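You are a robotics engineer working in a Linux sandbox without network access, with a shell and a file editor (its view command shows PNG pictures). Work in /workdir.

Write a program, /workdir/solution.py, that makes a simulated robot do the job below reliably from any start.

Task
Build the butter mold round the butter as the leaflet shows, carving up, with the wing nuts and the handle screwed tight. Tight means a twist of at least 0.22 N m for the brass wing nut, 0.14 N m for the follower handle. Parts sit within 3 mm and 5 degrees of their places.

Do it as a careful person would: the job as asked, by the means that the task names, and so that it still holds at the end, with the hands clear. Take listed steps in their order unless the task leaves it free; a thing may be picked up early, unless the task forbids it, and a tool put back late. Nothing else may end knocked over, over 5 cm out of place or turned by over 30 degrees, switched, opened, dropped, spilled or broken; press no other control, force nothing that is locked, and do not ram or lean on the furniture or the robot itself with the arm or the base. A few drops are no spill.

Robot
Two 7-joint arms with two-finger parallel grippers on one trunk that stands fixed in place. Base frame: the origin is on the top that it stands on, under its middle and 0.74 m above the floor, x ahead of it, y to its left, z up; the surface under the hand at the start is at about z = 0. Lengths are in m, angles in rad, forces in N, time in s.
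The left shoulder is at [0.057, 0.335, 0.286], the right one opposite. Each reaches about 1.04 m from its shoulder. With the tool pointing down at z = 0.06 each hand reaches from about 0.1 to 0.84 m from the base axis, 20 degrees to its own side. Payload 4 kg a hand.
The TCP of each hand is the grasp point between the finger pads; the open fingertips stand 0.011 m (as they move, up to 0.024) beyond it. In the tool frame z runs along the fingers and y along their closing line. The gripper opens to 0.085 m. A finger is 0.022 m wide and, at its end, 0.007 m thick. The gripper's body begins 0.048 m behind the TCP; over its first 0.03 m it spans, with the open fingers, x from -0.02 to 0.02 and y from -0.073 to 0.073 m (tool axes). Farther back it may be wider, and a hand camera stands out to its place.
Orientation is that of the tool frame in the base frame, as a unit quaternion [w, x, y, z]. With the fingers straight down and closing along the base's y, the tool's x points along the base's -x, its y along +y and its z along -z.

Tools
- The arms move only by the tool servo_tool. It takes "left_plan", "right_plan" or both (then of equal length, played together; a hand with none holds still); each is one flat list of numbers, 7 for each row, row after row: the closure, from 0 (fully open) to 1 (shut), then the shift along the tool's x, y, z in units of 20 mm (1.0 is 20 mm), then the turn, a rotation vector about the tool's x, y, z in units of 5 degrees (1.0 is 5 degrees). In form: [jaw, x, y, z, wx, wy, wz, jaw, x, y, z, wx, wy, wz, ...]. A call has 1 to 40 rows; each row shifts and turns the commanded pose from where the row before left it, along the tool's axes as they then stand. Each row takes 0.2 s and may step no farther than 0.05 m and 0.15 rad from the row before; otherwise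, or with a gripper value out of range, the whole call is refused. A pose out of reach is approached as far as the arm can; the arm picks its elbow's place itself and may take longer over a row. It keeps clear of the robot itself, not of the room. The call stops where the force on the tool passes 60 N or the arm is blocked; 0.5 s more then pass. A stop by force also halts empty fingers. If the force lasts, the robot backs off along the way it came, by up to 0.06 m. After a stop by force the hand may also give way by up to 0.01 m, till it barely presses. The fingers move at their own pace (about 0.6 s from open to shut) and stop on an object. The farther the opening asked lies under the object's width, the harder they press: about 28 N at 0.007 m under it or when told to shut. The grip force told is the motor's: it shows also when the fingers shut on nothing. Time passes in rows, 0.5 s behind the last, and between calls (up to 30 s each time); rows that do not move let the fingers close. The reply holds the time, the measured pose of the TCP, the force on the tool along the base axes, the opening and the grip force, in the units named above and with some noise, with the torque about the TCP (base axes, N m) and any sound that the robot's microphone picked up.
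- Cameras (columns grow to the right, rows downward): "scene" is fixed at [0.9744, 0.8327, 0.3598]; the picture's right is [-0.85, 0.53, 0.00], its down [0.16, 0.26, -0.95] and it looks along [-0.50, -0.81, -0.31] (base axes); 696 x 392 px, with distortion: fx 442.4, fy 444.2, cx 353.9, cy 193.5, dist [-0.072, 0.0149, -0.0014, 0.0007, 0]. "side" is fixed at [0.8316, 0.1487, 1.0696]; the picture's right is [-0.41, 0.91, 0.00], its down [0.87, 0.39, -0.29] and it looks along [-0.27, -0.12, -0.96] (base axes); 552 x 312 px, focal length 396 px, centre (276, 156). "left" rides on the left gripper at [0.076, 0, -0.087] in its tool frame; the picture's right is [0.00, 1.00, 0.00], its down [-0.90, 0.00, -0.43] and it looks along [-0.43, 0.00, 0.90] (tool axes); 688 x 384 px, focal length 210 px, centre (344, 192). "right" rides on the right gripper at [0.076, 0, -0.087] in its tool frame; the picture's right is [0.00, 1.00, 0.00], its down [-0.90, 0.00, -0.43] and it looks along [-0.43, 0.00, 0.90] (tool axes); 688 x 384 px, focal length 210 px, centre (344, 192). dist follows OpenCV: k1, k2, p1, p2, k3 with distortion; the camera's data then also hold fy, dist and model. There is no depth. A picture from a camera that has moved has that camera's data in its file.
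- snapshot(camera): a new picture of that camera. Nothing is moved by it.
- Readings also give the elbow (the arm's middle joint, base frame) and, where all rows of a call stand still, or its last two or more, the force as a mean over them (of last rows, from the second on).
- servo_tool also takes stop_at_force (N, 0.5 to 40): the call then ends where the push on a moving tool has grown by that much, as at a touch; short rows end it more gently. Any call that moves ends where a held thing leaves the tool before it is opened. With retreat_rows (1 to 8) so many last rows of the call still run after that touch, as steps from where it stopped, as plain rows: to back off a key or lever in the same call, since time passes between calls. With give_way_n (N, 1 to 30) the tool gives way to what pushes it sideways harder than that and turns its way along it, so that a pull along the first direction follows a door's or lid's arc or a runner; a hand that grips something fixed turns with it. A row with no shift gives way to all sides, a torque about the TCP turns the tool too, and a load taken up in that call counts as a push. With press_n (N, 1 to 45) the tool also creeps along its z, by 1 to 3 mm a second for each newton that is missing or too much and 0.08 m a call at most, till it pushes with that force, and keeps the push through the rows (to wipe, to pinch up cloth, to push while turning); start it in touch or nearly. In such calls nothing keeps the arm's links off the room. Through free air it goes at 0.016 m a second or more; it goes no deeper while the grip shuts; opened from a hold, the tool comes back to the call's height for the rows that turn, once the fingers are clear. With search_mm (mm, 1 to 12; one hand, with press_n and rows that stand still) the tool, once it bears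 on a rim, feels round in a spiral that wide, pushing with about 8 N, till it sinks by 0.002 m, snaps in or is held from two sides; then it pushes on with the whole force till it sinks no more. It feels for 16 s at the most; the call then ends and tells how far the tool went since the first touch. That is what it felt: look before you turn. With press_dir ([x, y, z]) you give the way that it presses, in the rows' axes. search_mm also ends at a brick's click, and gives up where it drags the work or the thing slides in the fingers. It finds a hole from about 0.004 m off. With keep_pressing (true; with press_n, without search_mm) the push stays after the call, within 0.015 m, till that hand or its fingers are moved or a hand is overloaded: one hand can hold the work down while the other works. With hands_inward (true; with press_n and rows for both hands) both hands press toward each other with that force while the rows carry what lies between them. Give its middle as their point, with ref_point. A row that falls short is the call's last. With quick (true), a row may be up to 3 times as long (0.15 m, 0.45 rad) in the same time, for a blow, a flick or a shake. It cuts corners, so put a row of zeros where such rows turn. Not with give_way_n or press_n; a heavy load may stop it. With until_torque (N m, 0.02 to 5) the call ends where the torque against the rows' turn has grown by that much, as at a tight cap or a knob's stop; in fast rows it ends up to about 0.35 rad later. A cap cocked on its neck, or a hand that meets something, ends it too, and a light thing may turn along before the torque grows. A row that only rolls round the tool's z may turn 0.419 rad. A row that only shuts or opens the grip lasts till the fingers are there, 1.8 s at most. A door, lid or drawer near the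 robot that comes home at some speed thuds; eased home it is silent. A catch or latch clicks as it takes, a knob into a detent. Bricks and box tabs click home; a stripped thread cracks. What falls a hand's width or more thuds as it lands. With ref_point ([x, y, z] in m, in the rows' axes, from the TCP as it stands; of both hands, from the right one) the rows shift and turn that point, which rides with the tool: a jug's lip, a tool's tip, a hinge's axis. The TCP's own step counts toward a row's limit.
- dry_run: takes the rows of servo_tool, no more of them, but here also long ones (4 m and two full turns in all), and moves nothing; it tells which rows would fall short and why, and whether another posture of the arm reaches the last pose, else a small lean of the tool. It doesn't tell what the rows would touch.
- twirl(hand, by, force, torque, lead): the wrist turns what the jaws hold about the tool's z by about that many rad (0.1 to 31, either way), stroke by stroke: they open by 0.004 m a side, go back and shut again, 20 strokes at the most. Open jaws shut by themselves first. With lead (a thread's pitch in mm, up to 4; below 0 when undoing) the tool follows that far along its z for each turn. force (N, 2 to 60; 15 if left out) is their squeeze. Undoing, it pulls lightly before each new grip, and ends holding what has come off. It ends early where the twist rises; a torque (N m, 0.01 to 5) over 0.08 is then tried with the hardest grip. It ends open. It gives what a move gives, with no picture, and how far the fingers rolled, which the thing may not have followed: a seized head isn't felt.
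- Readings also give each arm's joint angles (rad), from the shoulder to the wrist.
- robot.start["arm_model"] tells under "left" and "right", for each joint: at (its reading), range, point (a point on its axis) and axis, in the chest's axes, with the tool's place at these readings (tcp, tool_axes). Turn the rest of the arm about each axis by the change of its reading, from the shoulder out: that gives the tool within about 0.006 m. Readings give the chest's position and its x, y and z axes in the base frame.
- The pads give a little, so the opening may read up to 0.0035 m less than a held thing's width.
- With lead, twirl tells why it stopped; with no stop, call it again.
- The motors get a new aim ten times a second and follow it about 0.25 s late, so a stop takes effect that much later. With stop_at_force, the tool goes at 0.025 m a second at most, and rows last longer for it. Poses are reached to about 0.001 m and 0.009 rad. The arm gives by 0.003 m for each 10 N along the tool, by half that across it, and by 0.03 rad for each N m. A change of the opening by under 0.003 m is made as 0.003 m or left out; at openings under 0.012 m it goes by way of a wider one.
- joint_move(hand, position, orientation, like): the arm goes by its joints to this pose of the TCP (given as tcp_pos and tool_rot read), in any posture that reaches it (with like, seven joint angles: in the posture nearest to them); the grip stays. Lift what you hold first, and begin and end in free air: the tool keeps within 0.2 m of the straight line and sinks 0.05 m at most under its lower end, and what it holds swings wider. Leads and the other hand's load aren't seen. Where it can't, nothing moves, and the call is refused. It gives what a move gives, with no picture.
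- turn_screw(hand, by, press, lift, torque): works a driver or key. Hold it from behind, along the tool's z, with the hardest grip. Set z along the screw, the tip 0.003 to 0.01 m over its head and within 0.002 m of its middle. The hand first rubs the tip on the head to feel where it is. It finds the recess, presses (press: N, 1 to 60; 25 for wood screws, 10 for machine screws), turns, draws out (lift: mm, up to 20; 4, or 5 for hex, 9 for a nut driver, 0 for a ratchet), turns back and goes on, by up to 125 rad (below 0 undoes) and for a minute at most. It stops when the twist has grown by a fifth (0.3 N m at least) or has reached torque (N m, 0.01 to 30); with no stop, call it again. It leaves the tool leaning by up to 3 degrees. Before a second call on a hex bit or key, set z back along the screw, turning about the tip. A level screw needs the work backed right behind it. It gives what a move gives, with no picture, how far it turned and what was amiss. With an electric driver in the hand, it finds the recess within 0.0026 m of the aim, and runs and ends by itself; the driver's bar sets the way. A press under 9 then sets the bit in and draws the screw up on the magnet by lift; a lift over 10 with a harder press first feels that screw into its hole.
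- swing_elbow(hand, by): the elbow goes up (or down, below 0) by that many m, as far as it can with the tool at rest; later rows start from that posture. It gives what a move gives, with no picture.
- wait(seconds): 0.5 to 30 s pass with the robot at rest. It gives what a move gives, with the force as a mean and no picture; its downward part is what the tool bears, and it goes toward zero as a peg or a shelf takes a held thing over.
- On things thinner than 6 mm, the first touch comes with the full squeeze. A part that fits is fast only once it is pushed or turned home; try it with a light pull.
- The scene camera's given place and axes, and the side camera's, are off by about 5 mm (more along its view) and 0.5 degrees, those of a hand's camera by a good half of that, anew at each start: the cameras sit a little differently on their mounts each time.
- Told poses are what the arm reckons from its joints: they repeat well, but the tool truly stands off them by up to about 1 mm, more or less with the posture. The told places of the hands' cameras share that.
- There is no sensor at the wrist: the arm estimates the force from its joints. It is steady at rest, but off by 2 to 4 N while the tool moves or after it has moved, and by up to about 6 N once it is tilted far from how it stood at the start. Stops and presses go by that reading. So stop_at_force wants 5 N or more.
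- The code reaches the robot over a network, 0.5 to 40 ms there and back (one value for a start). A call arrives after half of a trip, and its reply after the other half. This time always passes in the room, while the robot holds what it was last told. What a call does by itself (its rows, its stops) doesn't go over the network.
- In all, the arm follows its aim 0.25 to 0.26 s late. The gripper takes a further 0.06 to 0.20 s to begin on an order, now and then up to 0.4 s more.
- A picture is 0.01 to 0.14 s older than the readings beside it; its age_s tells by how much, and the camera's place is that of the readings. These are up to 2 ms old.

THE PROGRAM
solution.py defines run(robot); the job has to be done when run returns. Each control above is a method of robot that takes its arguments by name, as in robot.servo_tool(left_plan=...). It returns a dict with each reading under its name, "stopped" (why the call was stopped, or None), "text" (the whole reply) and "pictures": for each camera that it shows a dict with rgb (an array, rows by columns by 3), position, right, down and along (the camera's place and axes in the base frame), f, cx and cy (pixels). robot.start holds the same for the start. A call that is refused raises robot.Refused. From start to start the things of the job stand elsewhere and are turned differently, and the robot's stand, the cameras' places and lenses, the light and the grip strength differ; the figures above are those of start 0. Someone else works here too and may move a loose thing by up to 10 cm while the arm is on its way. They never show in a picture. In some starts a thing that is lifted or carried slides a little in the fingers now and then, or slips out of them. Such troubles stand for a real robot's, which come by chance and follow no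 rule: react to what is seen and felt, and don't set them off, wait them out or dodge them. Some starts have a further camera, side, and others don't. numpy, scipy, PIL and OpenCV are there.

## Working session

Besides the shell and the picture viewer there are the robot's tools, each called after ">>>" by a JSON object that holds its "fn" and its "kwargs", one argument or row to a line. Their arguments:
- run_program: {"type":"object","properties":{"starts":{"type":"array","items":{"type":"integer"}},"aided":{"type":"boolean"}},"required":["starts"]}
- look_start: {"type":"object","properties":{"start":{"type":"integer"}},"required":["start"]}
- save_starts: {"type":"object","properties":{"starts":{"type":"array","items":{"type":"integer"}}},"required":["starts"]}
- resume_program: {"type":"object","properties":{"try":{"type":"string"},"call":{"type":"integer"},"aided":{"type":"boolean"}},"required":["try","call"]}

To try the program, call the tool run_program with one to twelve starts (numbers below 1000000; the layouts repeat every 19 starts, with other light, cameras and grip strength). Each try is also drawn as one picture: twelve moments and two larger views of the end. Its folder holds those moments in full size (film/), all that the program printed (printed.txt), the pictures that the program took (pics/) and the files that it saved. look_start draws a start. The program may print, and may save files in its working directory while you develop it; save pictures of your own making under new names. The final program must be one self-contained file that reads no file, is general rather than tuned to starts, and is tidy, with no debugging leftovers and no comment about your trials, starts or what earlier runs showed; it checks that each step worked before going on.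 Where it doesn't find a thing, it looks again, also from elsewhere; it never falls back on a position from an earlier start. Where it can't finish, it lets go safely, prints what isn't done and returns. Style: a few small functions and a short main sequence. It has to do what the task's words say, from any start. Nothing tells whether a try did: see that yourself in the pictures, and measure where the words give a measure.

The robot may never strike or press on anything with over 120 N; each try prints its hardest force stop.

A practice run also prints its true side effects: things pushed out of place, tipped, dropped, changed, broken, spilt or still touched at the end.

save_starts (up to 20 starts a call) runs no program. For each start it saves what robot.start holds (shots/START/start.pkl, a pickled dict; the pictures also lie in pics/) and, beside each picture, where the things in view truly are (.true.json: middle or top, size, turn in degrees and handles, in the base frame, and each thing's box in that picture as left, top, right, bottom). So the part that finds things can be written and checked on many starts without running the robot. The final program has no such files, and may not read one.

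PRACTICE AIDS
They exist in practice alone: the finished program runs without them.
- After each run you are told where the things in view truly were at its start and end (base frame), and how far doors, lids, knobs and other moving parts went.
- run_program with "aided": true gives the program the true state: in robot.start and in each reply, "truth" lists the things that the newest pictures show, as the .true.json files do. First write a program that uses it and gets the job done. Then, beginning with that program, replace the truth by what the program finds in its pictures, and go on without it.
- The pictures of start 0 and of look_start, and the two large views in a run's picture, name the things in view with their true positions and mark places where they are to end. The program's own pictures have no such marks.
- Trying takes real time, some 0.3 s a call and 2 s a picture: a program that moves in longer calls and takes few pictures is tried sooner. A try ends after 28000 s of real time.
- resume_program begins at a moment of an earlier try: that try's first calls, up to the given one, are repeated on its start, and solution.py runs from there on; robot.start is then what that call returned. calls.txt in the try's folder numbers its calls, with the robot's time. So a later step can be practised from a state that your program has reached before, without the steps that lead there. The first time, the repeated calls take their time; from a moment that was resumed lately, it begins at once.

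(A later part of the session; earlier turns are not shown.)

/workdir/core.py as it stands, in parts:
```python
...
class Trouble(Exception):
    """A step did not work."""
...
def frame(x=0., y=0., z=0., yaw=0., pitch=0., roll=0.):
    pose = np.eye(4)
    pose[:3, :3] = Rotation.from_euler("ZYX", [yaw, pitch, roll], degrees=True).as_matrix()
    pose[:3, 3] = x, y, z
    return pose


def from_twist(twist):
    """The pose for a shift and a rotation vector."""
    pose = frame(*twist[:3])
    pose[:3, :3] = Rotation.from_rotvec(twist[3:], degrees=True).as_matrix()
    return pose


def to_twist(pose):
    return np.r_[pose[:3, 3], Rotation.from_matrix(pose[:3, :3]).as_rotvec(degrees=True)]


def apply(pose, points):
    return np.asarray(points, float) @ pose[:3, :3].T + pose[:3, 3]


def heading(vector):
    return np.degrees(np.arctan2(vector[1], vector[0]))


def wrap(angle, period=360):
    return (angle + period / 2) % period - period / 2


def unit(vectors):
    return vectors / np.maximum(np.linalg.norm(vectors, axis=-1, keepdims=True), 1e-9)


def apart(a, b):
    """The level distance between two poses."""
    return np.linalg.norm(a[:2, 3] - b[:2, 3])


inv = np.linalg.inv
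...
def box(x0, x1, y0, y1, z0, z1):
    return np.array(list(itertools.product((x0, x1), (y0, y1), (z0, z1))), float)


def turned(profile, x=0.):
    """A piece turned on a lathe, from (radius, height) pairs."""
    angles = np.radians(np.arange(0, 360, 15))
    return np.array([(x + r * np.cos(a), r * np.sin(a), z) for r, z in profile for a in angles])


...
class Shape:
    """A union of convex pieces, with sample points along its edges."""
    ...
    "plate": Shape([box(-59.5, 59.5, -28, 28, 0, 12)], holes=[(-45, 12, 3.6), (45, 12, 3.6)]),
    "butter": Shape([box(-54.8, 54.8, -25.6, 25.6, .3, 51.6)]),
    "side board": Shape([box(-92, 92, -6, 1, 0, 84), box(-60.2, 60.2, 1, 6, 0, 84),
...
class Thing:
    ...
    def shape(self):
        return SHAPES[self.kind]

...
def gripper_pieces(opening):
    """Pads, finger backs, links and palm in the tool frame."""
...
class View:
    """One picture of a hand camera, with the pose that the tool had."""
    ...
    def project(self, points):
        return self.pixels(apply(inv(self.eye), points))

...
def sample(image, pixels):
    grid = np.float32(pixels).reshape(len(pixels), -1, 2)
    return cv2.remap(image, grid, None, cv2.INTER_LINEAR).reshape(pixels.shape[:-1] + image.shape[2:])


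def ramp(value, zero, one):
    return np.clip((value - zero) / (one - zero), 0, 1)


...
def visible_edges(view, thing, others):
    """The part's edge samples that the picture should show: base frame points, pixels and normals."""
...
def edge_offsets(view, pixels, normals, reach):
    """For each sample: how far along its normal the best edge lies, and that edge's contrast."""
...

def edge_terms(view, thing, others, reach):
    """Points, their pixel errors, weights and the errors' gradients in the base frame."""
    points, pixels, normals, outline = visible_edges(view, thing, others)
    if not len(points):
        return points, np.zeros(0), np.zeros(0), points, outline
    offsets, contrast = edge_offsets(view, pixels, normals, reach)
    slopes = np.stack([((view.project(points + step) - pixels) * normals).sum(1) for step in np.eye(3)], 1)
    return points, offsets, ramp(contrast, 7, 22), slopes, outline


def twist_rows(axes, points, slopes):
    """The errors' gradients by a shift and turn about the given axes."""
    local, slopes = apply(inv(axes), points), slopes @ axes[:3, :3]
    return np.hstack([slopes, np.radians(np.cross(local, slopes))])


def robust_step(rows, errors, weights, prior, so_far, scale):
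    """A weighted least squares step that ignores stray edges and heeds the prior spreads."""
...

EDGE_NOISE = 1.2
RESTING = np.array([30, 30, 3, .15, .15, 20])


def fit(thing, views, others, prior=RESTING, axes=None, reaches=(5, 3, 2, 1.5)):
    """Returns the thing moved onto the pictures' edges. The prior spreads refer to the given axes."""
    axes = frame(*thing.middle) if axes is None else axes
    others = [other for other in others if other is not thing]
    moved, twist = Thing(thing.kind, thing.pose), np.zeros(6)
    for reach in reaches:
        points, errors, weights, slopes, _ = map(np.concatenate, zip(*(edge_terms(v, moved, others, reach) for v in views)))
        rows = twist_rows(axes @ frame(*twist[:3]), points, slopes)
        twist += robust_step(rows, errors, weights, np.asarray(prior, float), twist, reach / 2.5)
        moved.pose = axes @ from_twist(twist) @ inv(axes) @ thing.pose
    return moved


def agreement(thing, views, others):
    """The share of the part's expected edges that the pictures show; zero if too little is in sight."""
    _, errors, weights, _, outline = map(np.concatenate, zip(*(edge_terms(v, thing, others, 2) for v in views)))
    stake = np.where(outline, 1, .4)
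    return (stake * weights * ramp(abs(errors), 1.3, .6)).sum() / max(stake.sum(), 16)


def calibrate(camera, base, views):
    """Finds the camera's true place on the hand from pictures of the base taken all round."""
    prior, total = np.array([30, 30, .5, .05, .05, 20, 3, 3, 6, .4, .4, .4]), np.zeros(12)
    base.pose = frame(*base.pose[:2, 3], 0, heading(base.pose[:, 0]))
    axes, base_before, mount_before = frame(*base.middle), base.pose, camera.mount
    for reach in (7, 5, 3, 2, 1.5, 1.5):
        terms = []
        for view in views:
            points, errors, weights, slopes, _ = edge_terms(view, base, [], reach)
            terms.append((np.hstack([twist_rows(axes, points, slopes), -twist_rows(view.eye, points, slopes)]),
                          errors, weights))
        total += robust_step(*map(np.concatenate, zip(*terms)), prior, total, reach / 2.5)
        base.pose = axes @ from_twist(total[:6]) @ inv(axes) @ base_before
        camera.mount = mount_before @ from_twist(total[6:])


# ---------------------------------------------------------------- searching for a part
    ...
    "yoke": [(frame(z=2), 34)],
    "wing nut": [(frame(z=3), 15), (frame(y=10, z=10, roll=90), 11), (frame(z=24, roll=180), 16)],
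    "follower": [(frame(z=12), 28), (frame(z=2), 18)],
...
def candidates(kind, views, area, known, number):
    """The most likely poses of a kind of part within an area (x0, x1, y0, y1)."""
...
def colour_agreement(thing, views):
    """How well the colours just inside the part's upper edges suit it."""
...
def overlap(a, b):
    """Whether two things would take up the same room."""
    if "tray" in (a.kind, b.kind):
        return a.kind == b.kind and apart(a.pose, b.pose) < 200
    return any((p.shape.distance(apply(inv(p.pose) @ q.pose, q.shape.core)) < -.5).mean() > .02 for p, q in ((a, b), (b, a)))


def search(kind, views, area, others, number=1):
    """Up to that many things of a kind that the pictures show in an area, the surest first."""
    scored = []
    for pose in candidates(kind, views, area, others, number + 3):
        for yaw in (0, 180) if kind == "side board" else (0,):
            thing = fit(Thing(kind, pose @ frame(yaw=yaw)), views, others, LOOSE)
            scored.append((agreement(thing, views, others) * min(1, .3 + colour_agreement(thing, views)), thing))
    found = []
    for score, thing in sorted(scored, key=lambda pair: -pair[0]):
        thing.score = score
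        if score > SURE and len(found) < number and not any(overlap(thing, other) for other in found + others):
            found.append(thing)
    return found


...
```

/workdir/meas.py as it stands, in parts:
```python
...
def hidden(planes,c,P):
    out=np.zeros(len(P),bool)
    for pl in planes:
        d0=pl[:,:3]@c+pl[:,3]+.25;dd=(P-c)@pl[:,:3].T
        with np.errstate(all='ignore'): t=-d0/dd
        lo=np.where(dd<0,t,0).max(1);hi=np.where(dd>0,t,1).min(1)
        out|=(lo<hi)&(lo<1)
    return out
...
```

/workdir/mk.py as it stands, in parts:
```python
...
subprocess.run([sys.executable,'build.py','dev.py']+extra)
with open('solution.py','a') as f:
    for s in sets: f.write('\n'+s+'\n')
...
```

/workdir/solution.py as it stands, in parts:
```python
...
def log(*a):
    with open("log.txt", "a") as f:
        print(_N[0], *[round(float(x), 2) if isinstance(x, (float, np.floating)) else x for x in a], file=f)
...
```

```bash
cd /workdir && cp -r src src_old && python - <<'E'
import re
p='src/a_geometry.py';s=open(p).read()
s=s.replace('''def turned(profile, x=0.):''','''def rounded(corners, radius):
    """A piece grown by that radius all round."""
    ways = unit(np.array([way for way in itertools.product((-1., 0, 1), repeat=3) if any(way)]))
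    return (corners[:, None] + radius * ways).reshape(-1, 3)


def turned(profile, x=0.):''')
s=s.replace('Shape([box(-54.8, 54.8, -25.6, 25.6, .3, 51.6)])','Shape([rounded(box(-52.3, 52.3, -23.3, 23.3, 2.7, 49.3), 3)])')
open(p,'w').write(s)

p='src/b_vision.py';s=open(p).read()
a=s.index('def edge_terms(');b=s.index('def twist_rows(')
s=s[:a]+'''def edge_terms(things, views, others, reach):
    """Edge points, their pixel errors, weights, the errors' gradients in the base frame, and which are outline."""
    terms = [(np.zeros((0, 3)), np.zeros(0), np.zeros(0), np.zeros((0, 3)), np.zeros(0, bool))]
    for thing, view in itertools.product(things, views):
        points, pixels, normals, outline = visible_edges(view, thing, others)
        if len(points):
            offsets, contrast = edge_offsets(view, pixels, normals, reach)
            slopes = np.stack([((view.project(points + step) - pixels) * normals).sum(1) for step in np.eye(3)], 1)
            terms.append((points, offsets, ramp(contrast, 7, 22), slopes, outline))
    return map(np.concatenate, zip(*terms))


'''+s[b:]
a=s.index('EDGE_NOISE = 1.2');b=s.index('def calibrate(')
s=s[:a]+'''EDGE_NOISE = 1.2


def shift(things, motion):
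    for thing in things:
        thing.pose = motion @ thing.pose


def fit(things, views, others, spread, axes, reaches=(5, 3, 2, 1.5)):
    """Moves things together onto the pictures' edges and returns that motion. The spread is along the given axes."""
    twist, motion = np.zeros(6), np.eye(4)
    for reach in reaches:
        points, errors, weights, slopes, _ = edge_terms(things, views, others, reach)
        rows = twist_rows(axes @ frame(*twist[:3]), points, slopes)
        twist += robust_step(rows, errors, weights, np.array(spread, float), twist, reach / 2.5)
        before, motion = motion, axes @ from_twist(twist) @ inv(axes)
        shift(things, motion @ inv(before))
    return motion


def agreement(things, views, others):
    """The share of the expected edges that the pictures show; zero if too little is in sight."""
    _, errors, weights, _, outline = edge_terms(things, views, others, 2)
    stake = np.where(outline, 1, .4)
    return (stake * weights * ramp(abs(errors), 1.3, .6)).sum() / max(stake.sum(), 16)


def refit(things, views, others, spread, axes, nudges=(np.eye(4),)):
    """Fits things close to where they are thought to be, or from a nudge if that agrees clearly better."""
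    motion = fit(things, views, others, spread, axes, (3, 2, 1.5))
    trials = [(agreement(things, views, others), .05, motion)]
    for nudge in nudges:
        start = axes @ nudge @ inv(axes)
        shift(things, start @ inv(motion))
        motion = fit(things, views, others, 6 * np.array(spread), start @ axes) @ start
        trials.append((agreement(things, views, others), 0, motion))
    score, _, best = max(trials, key=lambda trial: trial[0] + trial[1])
    shift(things, best @ inv(motion))
    return score


'''+s[b:]
s=s.replace("edge_terms(view, base, [], reach)","edge_terms([base], [view], [], reach)")
s=s.replace(''', (frame(z=24, roll=180), 16)]''',''']''')
a=s.index('def search(')
s=s[:a]+'''def freedom(thing):
    """How far a thing that rests somewhere may be off a first guess."""
    tilt = 8 if not thing.upright else 1.5 if thing.kind == "yoke" else .15
    return np.array([30, 30, 3, tilt, tilt, 20])


def search(kind, views, area, others, number, guesses=()):
    """Up to that many things of a kind that the pictures show in an area, the surest first."""
    scored = []
    for pose in [*guesses, *candidates(kind, views, area, others, number + 3)]:
        for yaw in (0, 180) if kind == "side board" else (0,):
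            thing = Thing(kind, pose @ frame(yaw=yaw))
            fit([thing], views, others, freedom(thing), frame(*thing.middle))
            scored.append((agreement([thing], views, others) * min(1, .3 + colour_agreement(thing, views)), thing))
    found = []
    for score, thing in sorted(scored, key=lambda pair: -pair[0]):
        if score > SURE and len(found) < number and not any(overlap(thing, other) for other in found + others):
            found.append(thing)
            log("found", kind, score, thing.middle, heading(thing.pose[:, 0]), np.degrees(np.arccos(min(1, thing.pose[2, 2]))))
    return found


SURE = .2


# ---------------------------------------------------------------- other things to be read from a picture

def carving_shows(view, plate):
    """Whether the three rosettes on the plate's upper face look darker than the wood beside them."""
    spots = [(x + dx, y, 12) for x in (-23, 0, 23) for dx, y in itertools.product((-4.5, 4.5), (-4.5, 4.5))]
    rosettes, beside = (sample(view.rgb, view.project(apply(plate.pose, np.multiply(spots, (1, stretch, 1))))).sum(-1)
                        for stretch in (1, 3.4))
    log("carving", np.median(rosettes / beside))
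    return np.median(rosettes / beside) < .93


def clutter(view, point):
    """From 0 where a plain surface shows round a point, to 1 where there are edges or it is hidden."""
    steps = np.arange(-34, 35, 2.)
    pixels = view.project(point + np.stack(np.meshgrid(steps, steps, [0.]), -1)[:, :, 0])
    colours = sample(view.rgb, pixels)
    sharpest = max(np.linalg.norm(np.diff(colours, axis=axis), axis=-1).max() for axis in (0, 1))
    return max(ramp(sharpest, 15, 60), 1 - sample(view.clear, pixels).min())
'''
open(p,'w').write(s)
E
cat > src/c_arm.py <<'E'
# ---------------------------------------------------------------- arms

DOWN = np.diag([-1., 1, -1, 1])
UPPER_ARM, FOREARM, HAND = 421, 314, 309.5
TOUCH = 6


def tool_at(x, y, z, yaw=0., tilt=0.):
    """A tool pose with the fingers down and the camera toward the yaw's -x; a tilt above zero lowers the camera."""
    return frame(x, y, z, yaw, -tilt) @ DOWN


def tool_numbers(pose):
    return np.r_[pose[:3, 3], Rotation.from_matrix((pose @ DOWN)[:3, :3]).as_euler("ZYX", degrees=True)]


def raised(pose, height):
    return frame(z=height) @ pose


def camera_pose(picture):
    pose = frame(*picture["position"] * 1000)
    pose[:3, :3] = Rotation.from_matrix(np.transpose([picture[axis] for axis in ("right", "down", "along")])).as_matrix()
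    return pose


@functools.cache
def hand_shape(opening):
    """The gripper with its camera and the wrist."""
    camera = apply(frame(76, 0, -87, pitch=-25.5), box(-22, 22, -22, 22, -26, 2))
    return Shape([*gripper_pieces(opening), camera, turned([(47, -105), (47, -300)]), box(0, 75, -45, 45, -190, -150)], spacing=4)


class Arm:
    """One arm with its gripper and camera."""

    def __init__(self, robot, side):
        self.robot, self.side, self.sign = robot, side, 1 if side == "left" else -1
        self.shoulder = np.array([57, 335 * self.sign, 286])
        self.reading = robot.start
        self.aim, self.jaw = self.tool, 0.
        self.mount = self.told_mount = inv(self.tool) @ camera_pose(robot.start["pictures"][side])
        self.table_hue = None
        self.held = self.grip = self.in_hand = self.origin = None

    def call(self, control, **arguments):
        try:
            self.reading = getattr(self.robot, control)(**arguments)
        except self.robot.Refused as refusal:
            raise Trouble(f"a move was refused: {refusal}")

    def read(self, name):
        return np.array(self.reading[f"{self.side}_{name}"], float)

    @property
    def tool(self):
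        pose = frame(*self.read("tcp_pos") * 1000)
        pose[:3, :3] = Rotation.from_quat(np.roll(self.read("tool_rot"), -1)).as_matrix()
        return pose

    @property
    def opening(self):
        return float(self.read("grip_width")) * 1000

    @property
    def gripping(self):
        """Whether the fingers stand at the held part's width."""
        return self.held is not None and abs(self.opening - self.grip.width + .5) < min(4, .6 * self.grip.width)

    def outward(self, pose):
        """The direction from the shoulder to a pose."""
        return heading(pose[:3, 3] - self.shoulder)

    def posture(self, pose):
        """The elbow's place and bend, the wrist's bend and the last joint's angle at a tool pose."""
        fingers = pose[:3, 2]
        span = pose[:3, 3] - HAND * fingers - self.shoulder
        across, length = unit(np.cross(span, fingers)), np.linalg.norm(span)
        cosine = min(1, (UPPER_ARM ** 2 + length ** 2 - FOREARM ** 2) / (2 * UPPER_ARM * length))
        upper = UPPER_ARM * (cosine * unit(span) + np.sqrt(1 - cosine ** 2) * np.cross(unit(span), across))
        roll = heading((-across @ pose[:3, 1], -across @ pose[:3, 0]))
        return self.shoulder + upper, angle_between(upper, span - upper), angle_between(span - upper, fingers), roll

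    def strain(self, pose):
        """Zero for an easy posture; one where a joint nears its end or the elbow swings far out or in."""
        elbow, bend, wrist, roll = self.posture(pose)
        return sum(max(0, (value - easy) / (limit - easy)) ** 2 for value, easy, limit in [
            (elbow[1] * self.sign, 540, 640), (elbow[1] * self.sign, 130, 40), (bend, 120, 140), (bend, 35, 15),
            (wrist, 40, 20), (wrist, 100, 115), (abs(roll), 110, 170)])

    def path(self, goals):
        """Poses a row apart through the goals, turning the way that the last joint allows."""
        poses, last = [], self.aim
        for goal in goals:
            start = tool_numbers(last)
            change = tool_numbers(goal) - start
            expected = self.posture(last)[3] - self.posture(goal)[3]
            change[3] = wrap(change[3]) if abs(wrap(change[3])) < 15 else expected + wrap(change[3] - expected)
            count = int(max(np.linalg.norm(change[:3]) / 40, np.linalg.norm(change[3:]) / 7.5)) + 1
            poses += [frame(*start + change * (i + 1) / count) @ DOWN for i in range(count)]
            last = goal
        return poses

    def rows(self, poses):
        steps = [to_twist(inv(a) @ b) / (20, 20, 20, 5, 5, 5) for a, b in zip([self.aim] + poses, poses)]
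        return {f"{self.side}_plan": [float(number) for step in steps for number in (self.jaw, *step)]}

    def play(self, poses, **options):
        """Runs through the poses; false if the arm was stopped on the way."""
        for first in range(0, len(poses), 40):
            part = poses[first:first + 40]
            self.call("servo_tool", **self.rows(part), **options)
            miss = to_twist(inv(part[-1]) @ self.tool)
            if self.reading["stopped"] or np.linalg.norm(miss[:3]) > 6 or np.linalg.norm(miss[3:]) > 3:
                self.aim = self.tool
                return False
            self.aim = part[-1]
        return True

    def move(self, *goals):
        if not self.play(self.path(goals)):
            raise Trouble(f"the {self.side} arm {self.reading['stopped'] or 'fell short'}")

    def feel_to(self, *goals):
        """Moves till it touches something; returns how far above the goal it ended."""
        self.play(self.path(goals), stop_at_force=TOUCH)
        return self.tool[2, 3] - goals[-1][2, 3]

    def set_opening(self, opening):
        """The fingers go to this opening with the next move."""
        self.jaw = float(np.clip(1 - opening / 85.3, 0, 1))

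    def work_fingers(self, opening):
        self.set_opening(opening)
        self.play([self.aim] * 3)

    def lowest(self, pose):
        """How far the hand, and what it holds, hang below the TCP at a pose."""
        points = np.vstack(hand_shape(0).pieces + ([apply(self.in_hand, self.held.shape.points)] if self.held else []))
        return -(points @ pose[2, :3]).min()

    def travel(self, goal, height):
        """Goes up, over and down, passing with everything above a height."""
        level = height + max(self.lowest(self.aim), self.lowest(goal))
        over = [raised(pose, max(0, level - pose[2, 3])) for pose in (self.aim, goal)]
        self.move(*over, goal)

    def settle(self, goal, point):
        """Comes down on a goal till the point, which rides with the tool, stands true: tiny steps stick."""
        aim = goal
        for _ in range(3):
            self.feel_to(raised(aim, 6), aim)
            miss = to_twist(inv(frame(*point)) @ self.tool @ inv(goal) @ frame(*point))
            if np.linalg.norm(miss[:2]) < .3 and abs(miss[5]) < .2:
                break
            aim = frame(*point) @ frame(*-miss[:2], yaw=-miss[5]) @ inv(frame(*point)) @ aim

    def look(self):
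        self.call("wait", seconds=.5)
        picture = self.robot.snapshot(camera=self.side)["pictures"][self.side]
        tool = self.tool
        tool[:3, :3] = (camera_pose(picture) @ inv(self.told_mount))[:3, :3]
        if self.held:
            self.held.pose = tool @ self.in_hand
        return View(picture, tool, self.opening, self)

    def facing(self, point, distance, yaw, tilt):
        """The tool pose from which the camera looks straight at a point."""
        eye = tool_at(0, 0, 0, yaw, tilt) @ self.told_mount
        return tool_at(*(point - apply(eye, (0, 0, distance))), yaw, tilt)
E
python - <<'E'
p='/workdir/src/a_geometry.py';s=open(p).read()
s=s.replace('''def apart(a, b):''','''def angle_between(a, b):
    return np.degrees(np.arccos(np.clip(unit(a) @ unit(b), -1, 1)))


def apart(a, b):''')
open(p,'w').write(s)
E
cat > build.py <<'E'
import glob,sys,re
parts=sorted(glob.glob('src/[a-z]_*.py'))
s='\n\n'.join(open(p).read().rstrip()+'\n' for p in parts)
open('core.py','w').write(s+'\n\nVERBOSE=[False]\ndef log(*a):\n    if VERBOSE[0]: print(*[round(float(x), 2) if isinstance(x, (float, np.floating)) else x for x in a])\n')
extras=sys.argv[1:]
if not extras: s=re.sub(r'(?m)^ *log\(.*\n','',s)
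for extra in extras: s+='\n\n'+open(extra).read()
open('solution.py','w').write(s)
print(len(s.splitlines()),'lines')
E
head -c 1500 runs/016_start1/texts.log; cat runs/016_start1/log.txt | cut -c1-200 | head -60; cat runs/016_start1/printed.txt
```

```text
== 221 servo_tool 
 t: 344.7
left_tcp_pos: [0.4806, 0.1753, 0.1702]
left_tool_rot: [0.002, -0.706, 0.708, -0.001]
left_force: [-0.7, -0.2, 0.1]
left_torque: [0.06, -0.25, 0.02]
left_grip_width: 0.0851
left_finger_force: 0.1
left_joint angles: [0.026, 0.522, -0.483, 1.705, 0.288, 0.981, 0.958]
left_elbow: [0.267, 0.3311, 0.6521]
right_tcp_pos: [0.4775, -0.4494, 0.2503]
right_tool_rot: [0.0, 0.941, 0.338, -0.001]
right_force: [-5.2, -0.9, 0.7]
right_torque: [0.06, -0.73, -0.02]
right_grip_width: 0.0763
right_finger_force: 0.0
right_joint angles: [-0.572, 0.384, -0.412, 1.604, 0.164, 1.189, 0.815]
right_elbow: [0.1881, -0.4191, 0.6771]
left joints allow a turn about the tool's z of: [2.793, -5.236]
chest position: [-0.0001, 0.0001, 0.2857]
chest axes: [[1.0, 0.0001, 0.0], [-0.0001, 1.0, 0.0], [0.0, 0.0, 1.0]]
== 222 wait 
 t: 345.7
left_tcp_pos: [0.4806, 0.1752, 0.1702]
left_tool_rot: [0.003, -0.706, 0.708, -0.001]
left_force: [-0.6, -0.1, 0.1]
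left_mean force: [-0.65, -0.12, 0.12]
left_torque: [0.04, -0.25, 0.02]
left_grip_width: 0.0851
left_finger_force: 0.0
left_joint angles: [0.026, 0.522, -0.483, 1.705, 0.29, 0.981, 0.956]
left_elbow: [0.267, 0.3311, 0.6521]
right_tcp_pos: [0.4774, -0.4496, 0.2503]
right_tool_rot: [0.0, 0.941, 0.338, -0.001]
right_force: [-5.2, -0.9, 0.9]
right_mean force: [-5.14, -0.89, 0.68]
right_torque: [0.07, -0.73, -0.02]
right_grip_width: 0.0763
right_finger_force: 0.1
right_joint angles: [-0.572, 0.384, -0.412, 1.604, 0.164, 1.189, 0.815]
right_elbo220 STEP 9
220 options [5.46 5.92 5.57 5.09]
226 pick follower [480.04 176.12  10.45  -0.59   0.62  90.14] 0.97 0.95
232 line up [ 1.62  0.29 -1.04  0.01 -1.1  -0.07] [ 0.32 -0.39  0.09 -0.   -0.01 -0.06] 0.83 0.8
237 gap 0.33
241 placed follower [ 1.07 -0.11 -1.34 -0.01  0.02  0.43] 0.88
241 STEP 10
247 lying [603.01 393.14  16.46] [ 0.32  0.1  -0.94 -0.95  0.02 -0.32 -0.01  1.    0.1 ] 0.82 0.63 -2.01 -2.96 -157.0 [-0.04  0.6  -0.02  2.08  1.8   0.17  1.07]
248 gap 7.88
249 width 30.4 [-1.9  0.   2.7]
252 down [588.19 222.61  49.62  90.    53.85   0.  ] 12.9 [590.   200.     3.87  -0.09  -0.19  -0.51]
253 [-0.68  1.22 -0.8   1.46 -0.22  0.88  1.96] [0.1 1.1 0.9] [-0.41  0.99 -0.69  0.07 -0.06 -0.14]
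256 gap 2.28
260 STEP 11
266 pick handle [ 588.72  200.33    4.35   -0.18    0.68 -179.57] 0.94 0.9
272 line up [-0.96  0.24 -0.07 -0.02  0.56  0.  ] [-0.19  1.26  0.17 -0.   -0.    0.07] 0.85 0.97
275 gap 7.24
277 stroke 0 31.09 [ 0.  -0.3 -0.1] [0.3 1.2 1.5] [ 0.07 -0.1  -0.07] 31.5
282    twist [ 0.14  0.06 -0.04  0.11  0.05] 0.06 31.5
283 stroke 0 180 [ 0.  -0.8 -1.2] [-1.4  1.2  3.2] [ 0.12 -0.15  0.15] 31.5
286 stroke 1 11.53 [-0.1 -0.4 -1.2] [-0.8  1.2  1.1] [-0.14 -0.32 -0.07] 31.5
291    twist [ 0.16  0.08 -0.08 -0.02  0.07] 0.04 31.5
292 stroke 1 180 [ 0.5 -0.6 -2.3] [ 0.4 -0.2  2.5] [-0.06 -0.09  0.1 ] 31.5
295 stroke 2 180 [ 0.5 -0.3 -3. ] [-0.2  0.6  3.7] [-0.23 -0.08  0.03] 31.5
298 stroke 3 35.23 [-0.3 -0.3 -1.3] [-0.4 -1.1  1.5] [-0.09 -0.16  0.1 ] 31.5
303    twist [ 0.01 -0.02  0.04  0.07 -0.04] 0.01 31.5
304 stroke 3 67.79 [ 0.1  0.7 -1.9] [-0.7  0.8 -0.8] [-0.1  -0.19  0.1 ] 31.5
309    twist [-0.04  0.03  0.17  0.11  0.11] 0.08 31.5
310 stroke 3 180 [ 0.6 -0.7 -2.5] [-0.6  0.3  3.1] [ 0.07 -0.27  0.12] 31.5
313 stroke 4 30.3 [ 0.  -0.9 -2.6] [-0.8  1.9  1.4] [-0.28 -0.21  0.08] 31.5
318    twist [0.03 0.05 0.03 0.14 0.12] 0.07 31.5
319 stroke 4 180 [-0.2 -0.7 -3.5] [-2.4  0.2  2.9] [ 0.27 -0.19 -0.12] 31.5
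322 stroke 5 173.93 [ 0.7 -1.1 -3.9] [ 0.3 -0.9  0.5] [ 0.09 -0.2  -0.19] 31.5
327    twist [0.12 0.05 0.09 0.12 0.22] 0.12 31.5
332    twist [0.44 0.45 0.4  0.31 0.26] 0.37 31.1
333 204.93
337    twist [0.72 0.41 0.38 0.36 0.27] 0.43 31.5
337 []
338 212.93
342    twist [0.42 0.34 0.35 0.19 0.26] 0.31 31.1
342 []
343 220.93
347    twist [0.66 0.53 0.58 0.41 0.3 ] 0.5 31.5
347 []
348 228.93
352    twist [0.3  0.37 0.23 0.31 0.12] 0.27 31.1
352 []
353 236.93
357    twist [0.58 0.54 0.41 0.37 0.57] 0.49 31.1
357 []
358 244.93
362    twist [0.39 0.2  0.33 0.23 0.17] 0.26 31.5
362 []
363 252.93
367    twist [0.55 0.45 0.47 0.44 0.37] 0.46 31.1
367 []
368 260.93
372    twist [0.48 0.47 0.4  0.4  0.23] 0.4 31.5
372 []
373 268.93
FAILED Trouble('the left arm was held up')
```

```bash
cd /workdir && mv src/d_bench.py src/e_steps.py /tmp/ && python build.py && cat > t_posture.py <<'E'
from core import *
import re,sys,glob
np.set_printoptions(precision=1,suppress=True,linewidth=200)
for side,sign in (('left',1),('right',-1)):
    a=Arm.__new__(Arm);a.sign=sign;a.shoulder=np.array([57,335*sign,286]);E=[]
    for run in sys.argv[1:]:
        for blk in open(f'runs/{run}/texts.log').read().split('== '):
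            g=lambda n:(lambda m:np.array(eval(m[1])) if m else None)(re.search(side+'_'+n+r': (\[.*\])',blk))
            if g('tcp_pos') is None: continue
            T=frame(*g('tcp_pos')*1000);T[:3,:3]=Rotation.from_quat(np.roll(g('tool_rot'),-1)).as_matrix()
            q=np.degrees(g('joint angles'));e,b,w,r=a.posture(T)
            E.append([*(g('elbow')*1000-e),q[3]-b,q[5]-w,wrap(q[6]-r),wrap(q[6]+r),q[4]])
    E=np.array(E);print(side,len(E));print(np.percentile(E,[2,25,50,75,98],axis=0))
E
python t_posture.py 008_start1; python t_posture.py 016_start1
```

```text
721 lines
left 172
[[-10.2  -6.3  -9.6  -0.4  -0.6 -19.2 -83.7  -2.1]
 [ -3.4  12.4  -3.2   0.    0.2  -7.2 102.9   2.3]
 [ -3.4  12.4  -0.4   0.    0.2  -1.2 109.    2.3]
 [ 11.6  41.9  -0.4   0.4   0.6  -1.2 109.    8.5]
 [ 59.1  53.1   5.4   1.3   1.7   3.6 146.7  23.7]]
right 172
[[ -12.8 -101.7  -23.6   -0.5   -0.2 -173.5  -23.6   -1.8]
 [ -10.3  -50.3   -6.2   -0.4    0.4  -79.4  -10.5    9.4]
 [   0.2  -44.4   -3.6   -0.     0.6   99.8   -9.6   12. ]
 [  30.1  -38.8   -1.9    0.6    1.   101.5   -8.1   13.7]
 [  46.7    4.7    2.     1.3    4.6  165.4    3.2   30.2]]
left 172
[[ -86.5 -151.9 -264.6   -0.7   -0.6 -102.6 -168.5  -48.4]
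 [  -9.8  -28.2 -159.7   -0.2    2.   -42.8 -122.5  -12.5]
 [ 138.   104.1  -89.3   -0.1   16.4  -35.3  -73.1   53. ]
 [ 177.7  128.9   -7.5    1.6   28.6   10.6  -11.4   69. ]
 [ 203.9  130.3   27.3    3.    48.4   34.5  163.3  106.7]]
right 172
[[-10.5 -46.   -3.7  -0.4   0.6 101.4  -8.1   9.3]
 [-10.5 -46.   -3.7  -0.4   0.7 101.4  -8.    9.3]
 [-10.5 -46.   -3.7  -0.4   0.7 101.4  -8.    9.3]
 [-10.5 -46.   -3.7  -0.4   0.7 101.4  -8.    9.3]
 [-10.4 -45.9  -3.7  -0.4   0.7 101.5  -8.    9.4]]
```

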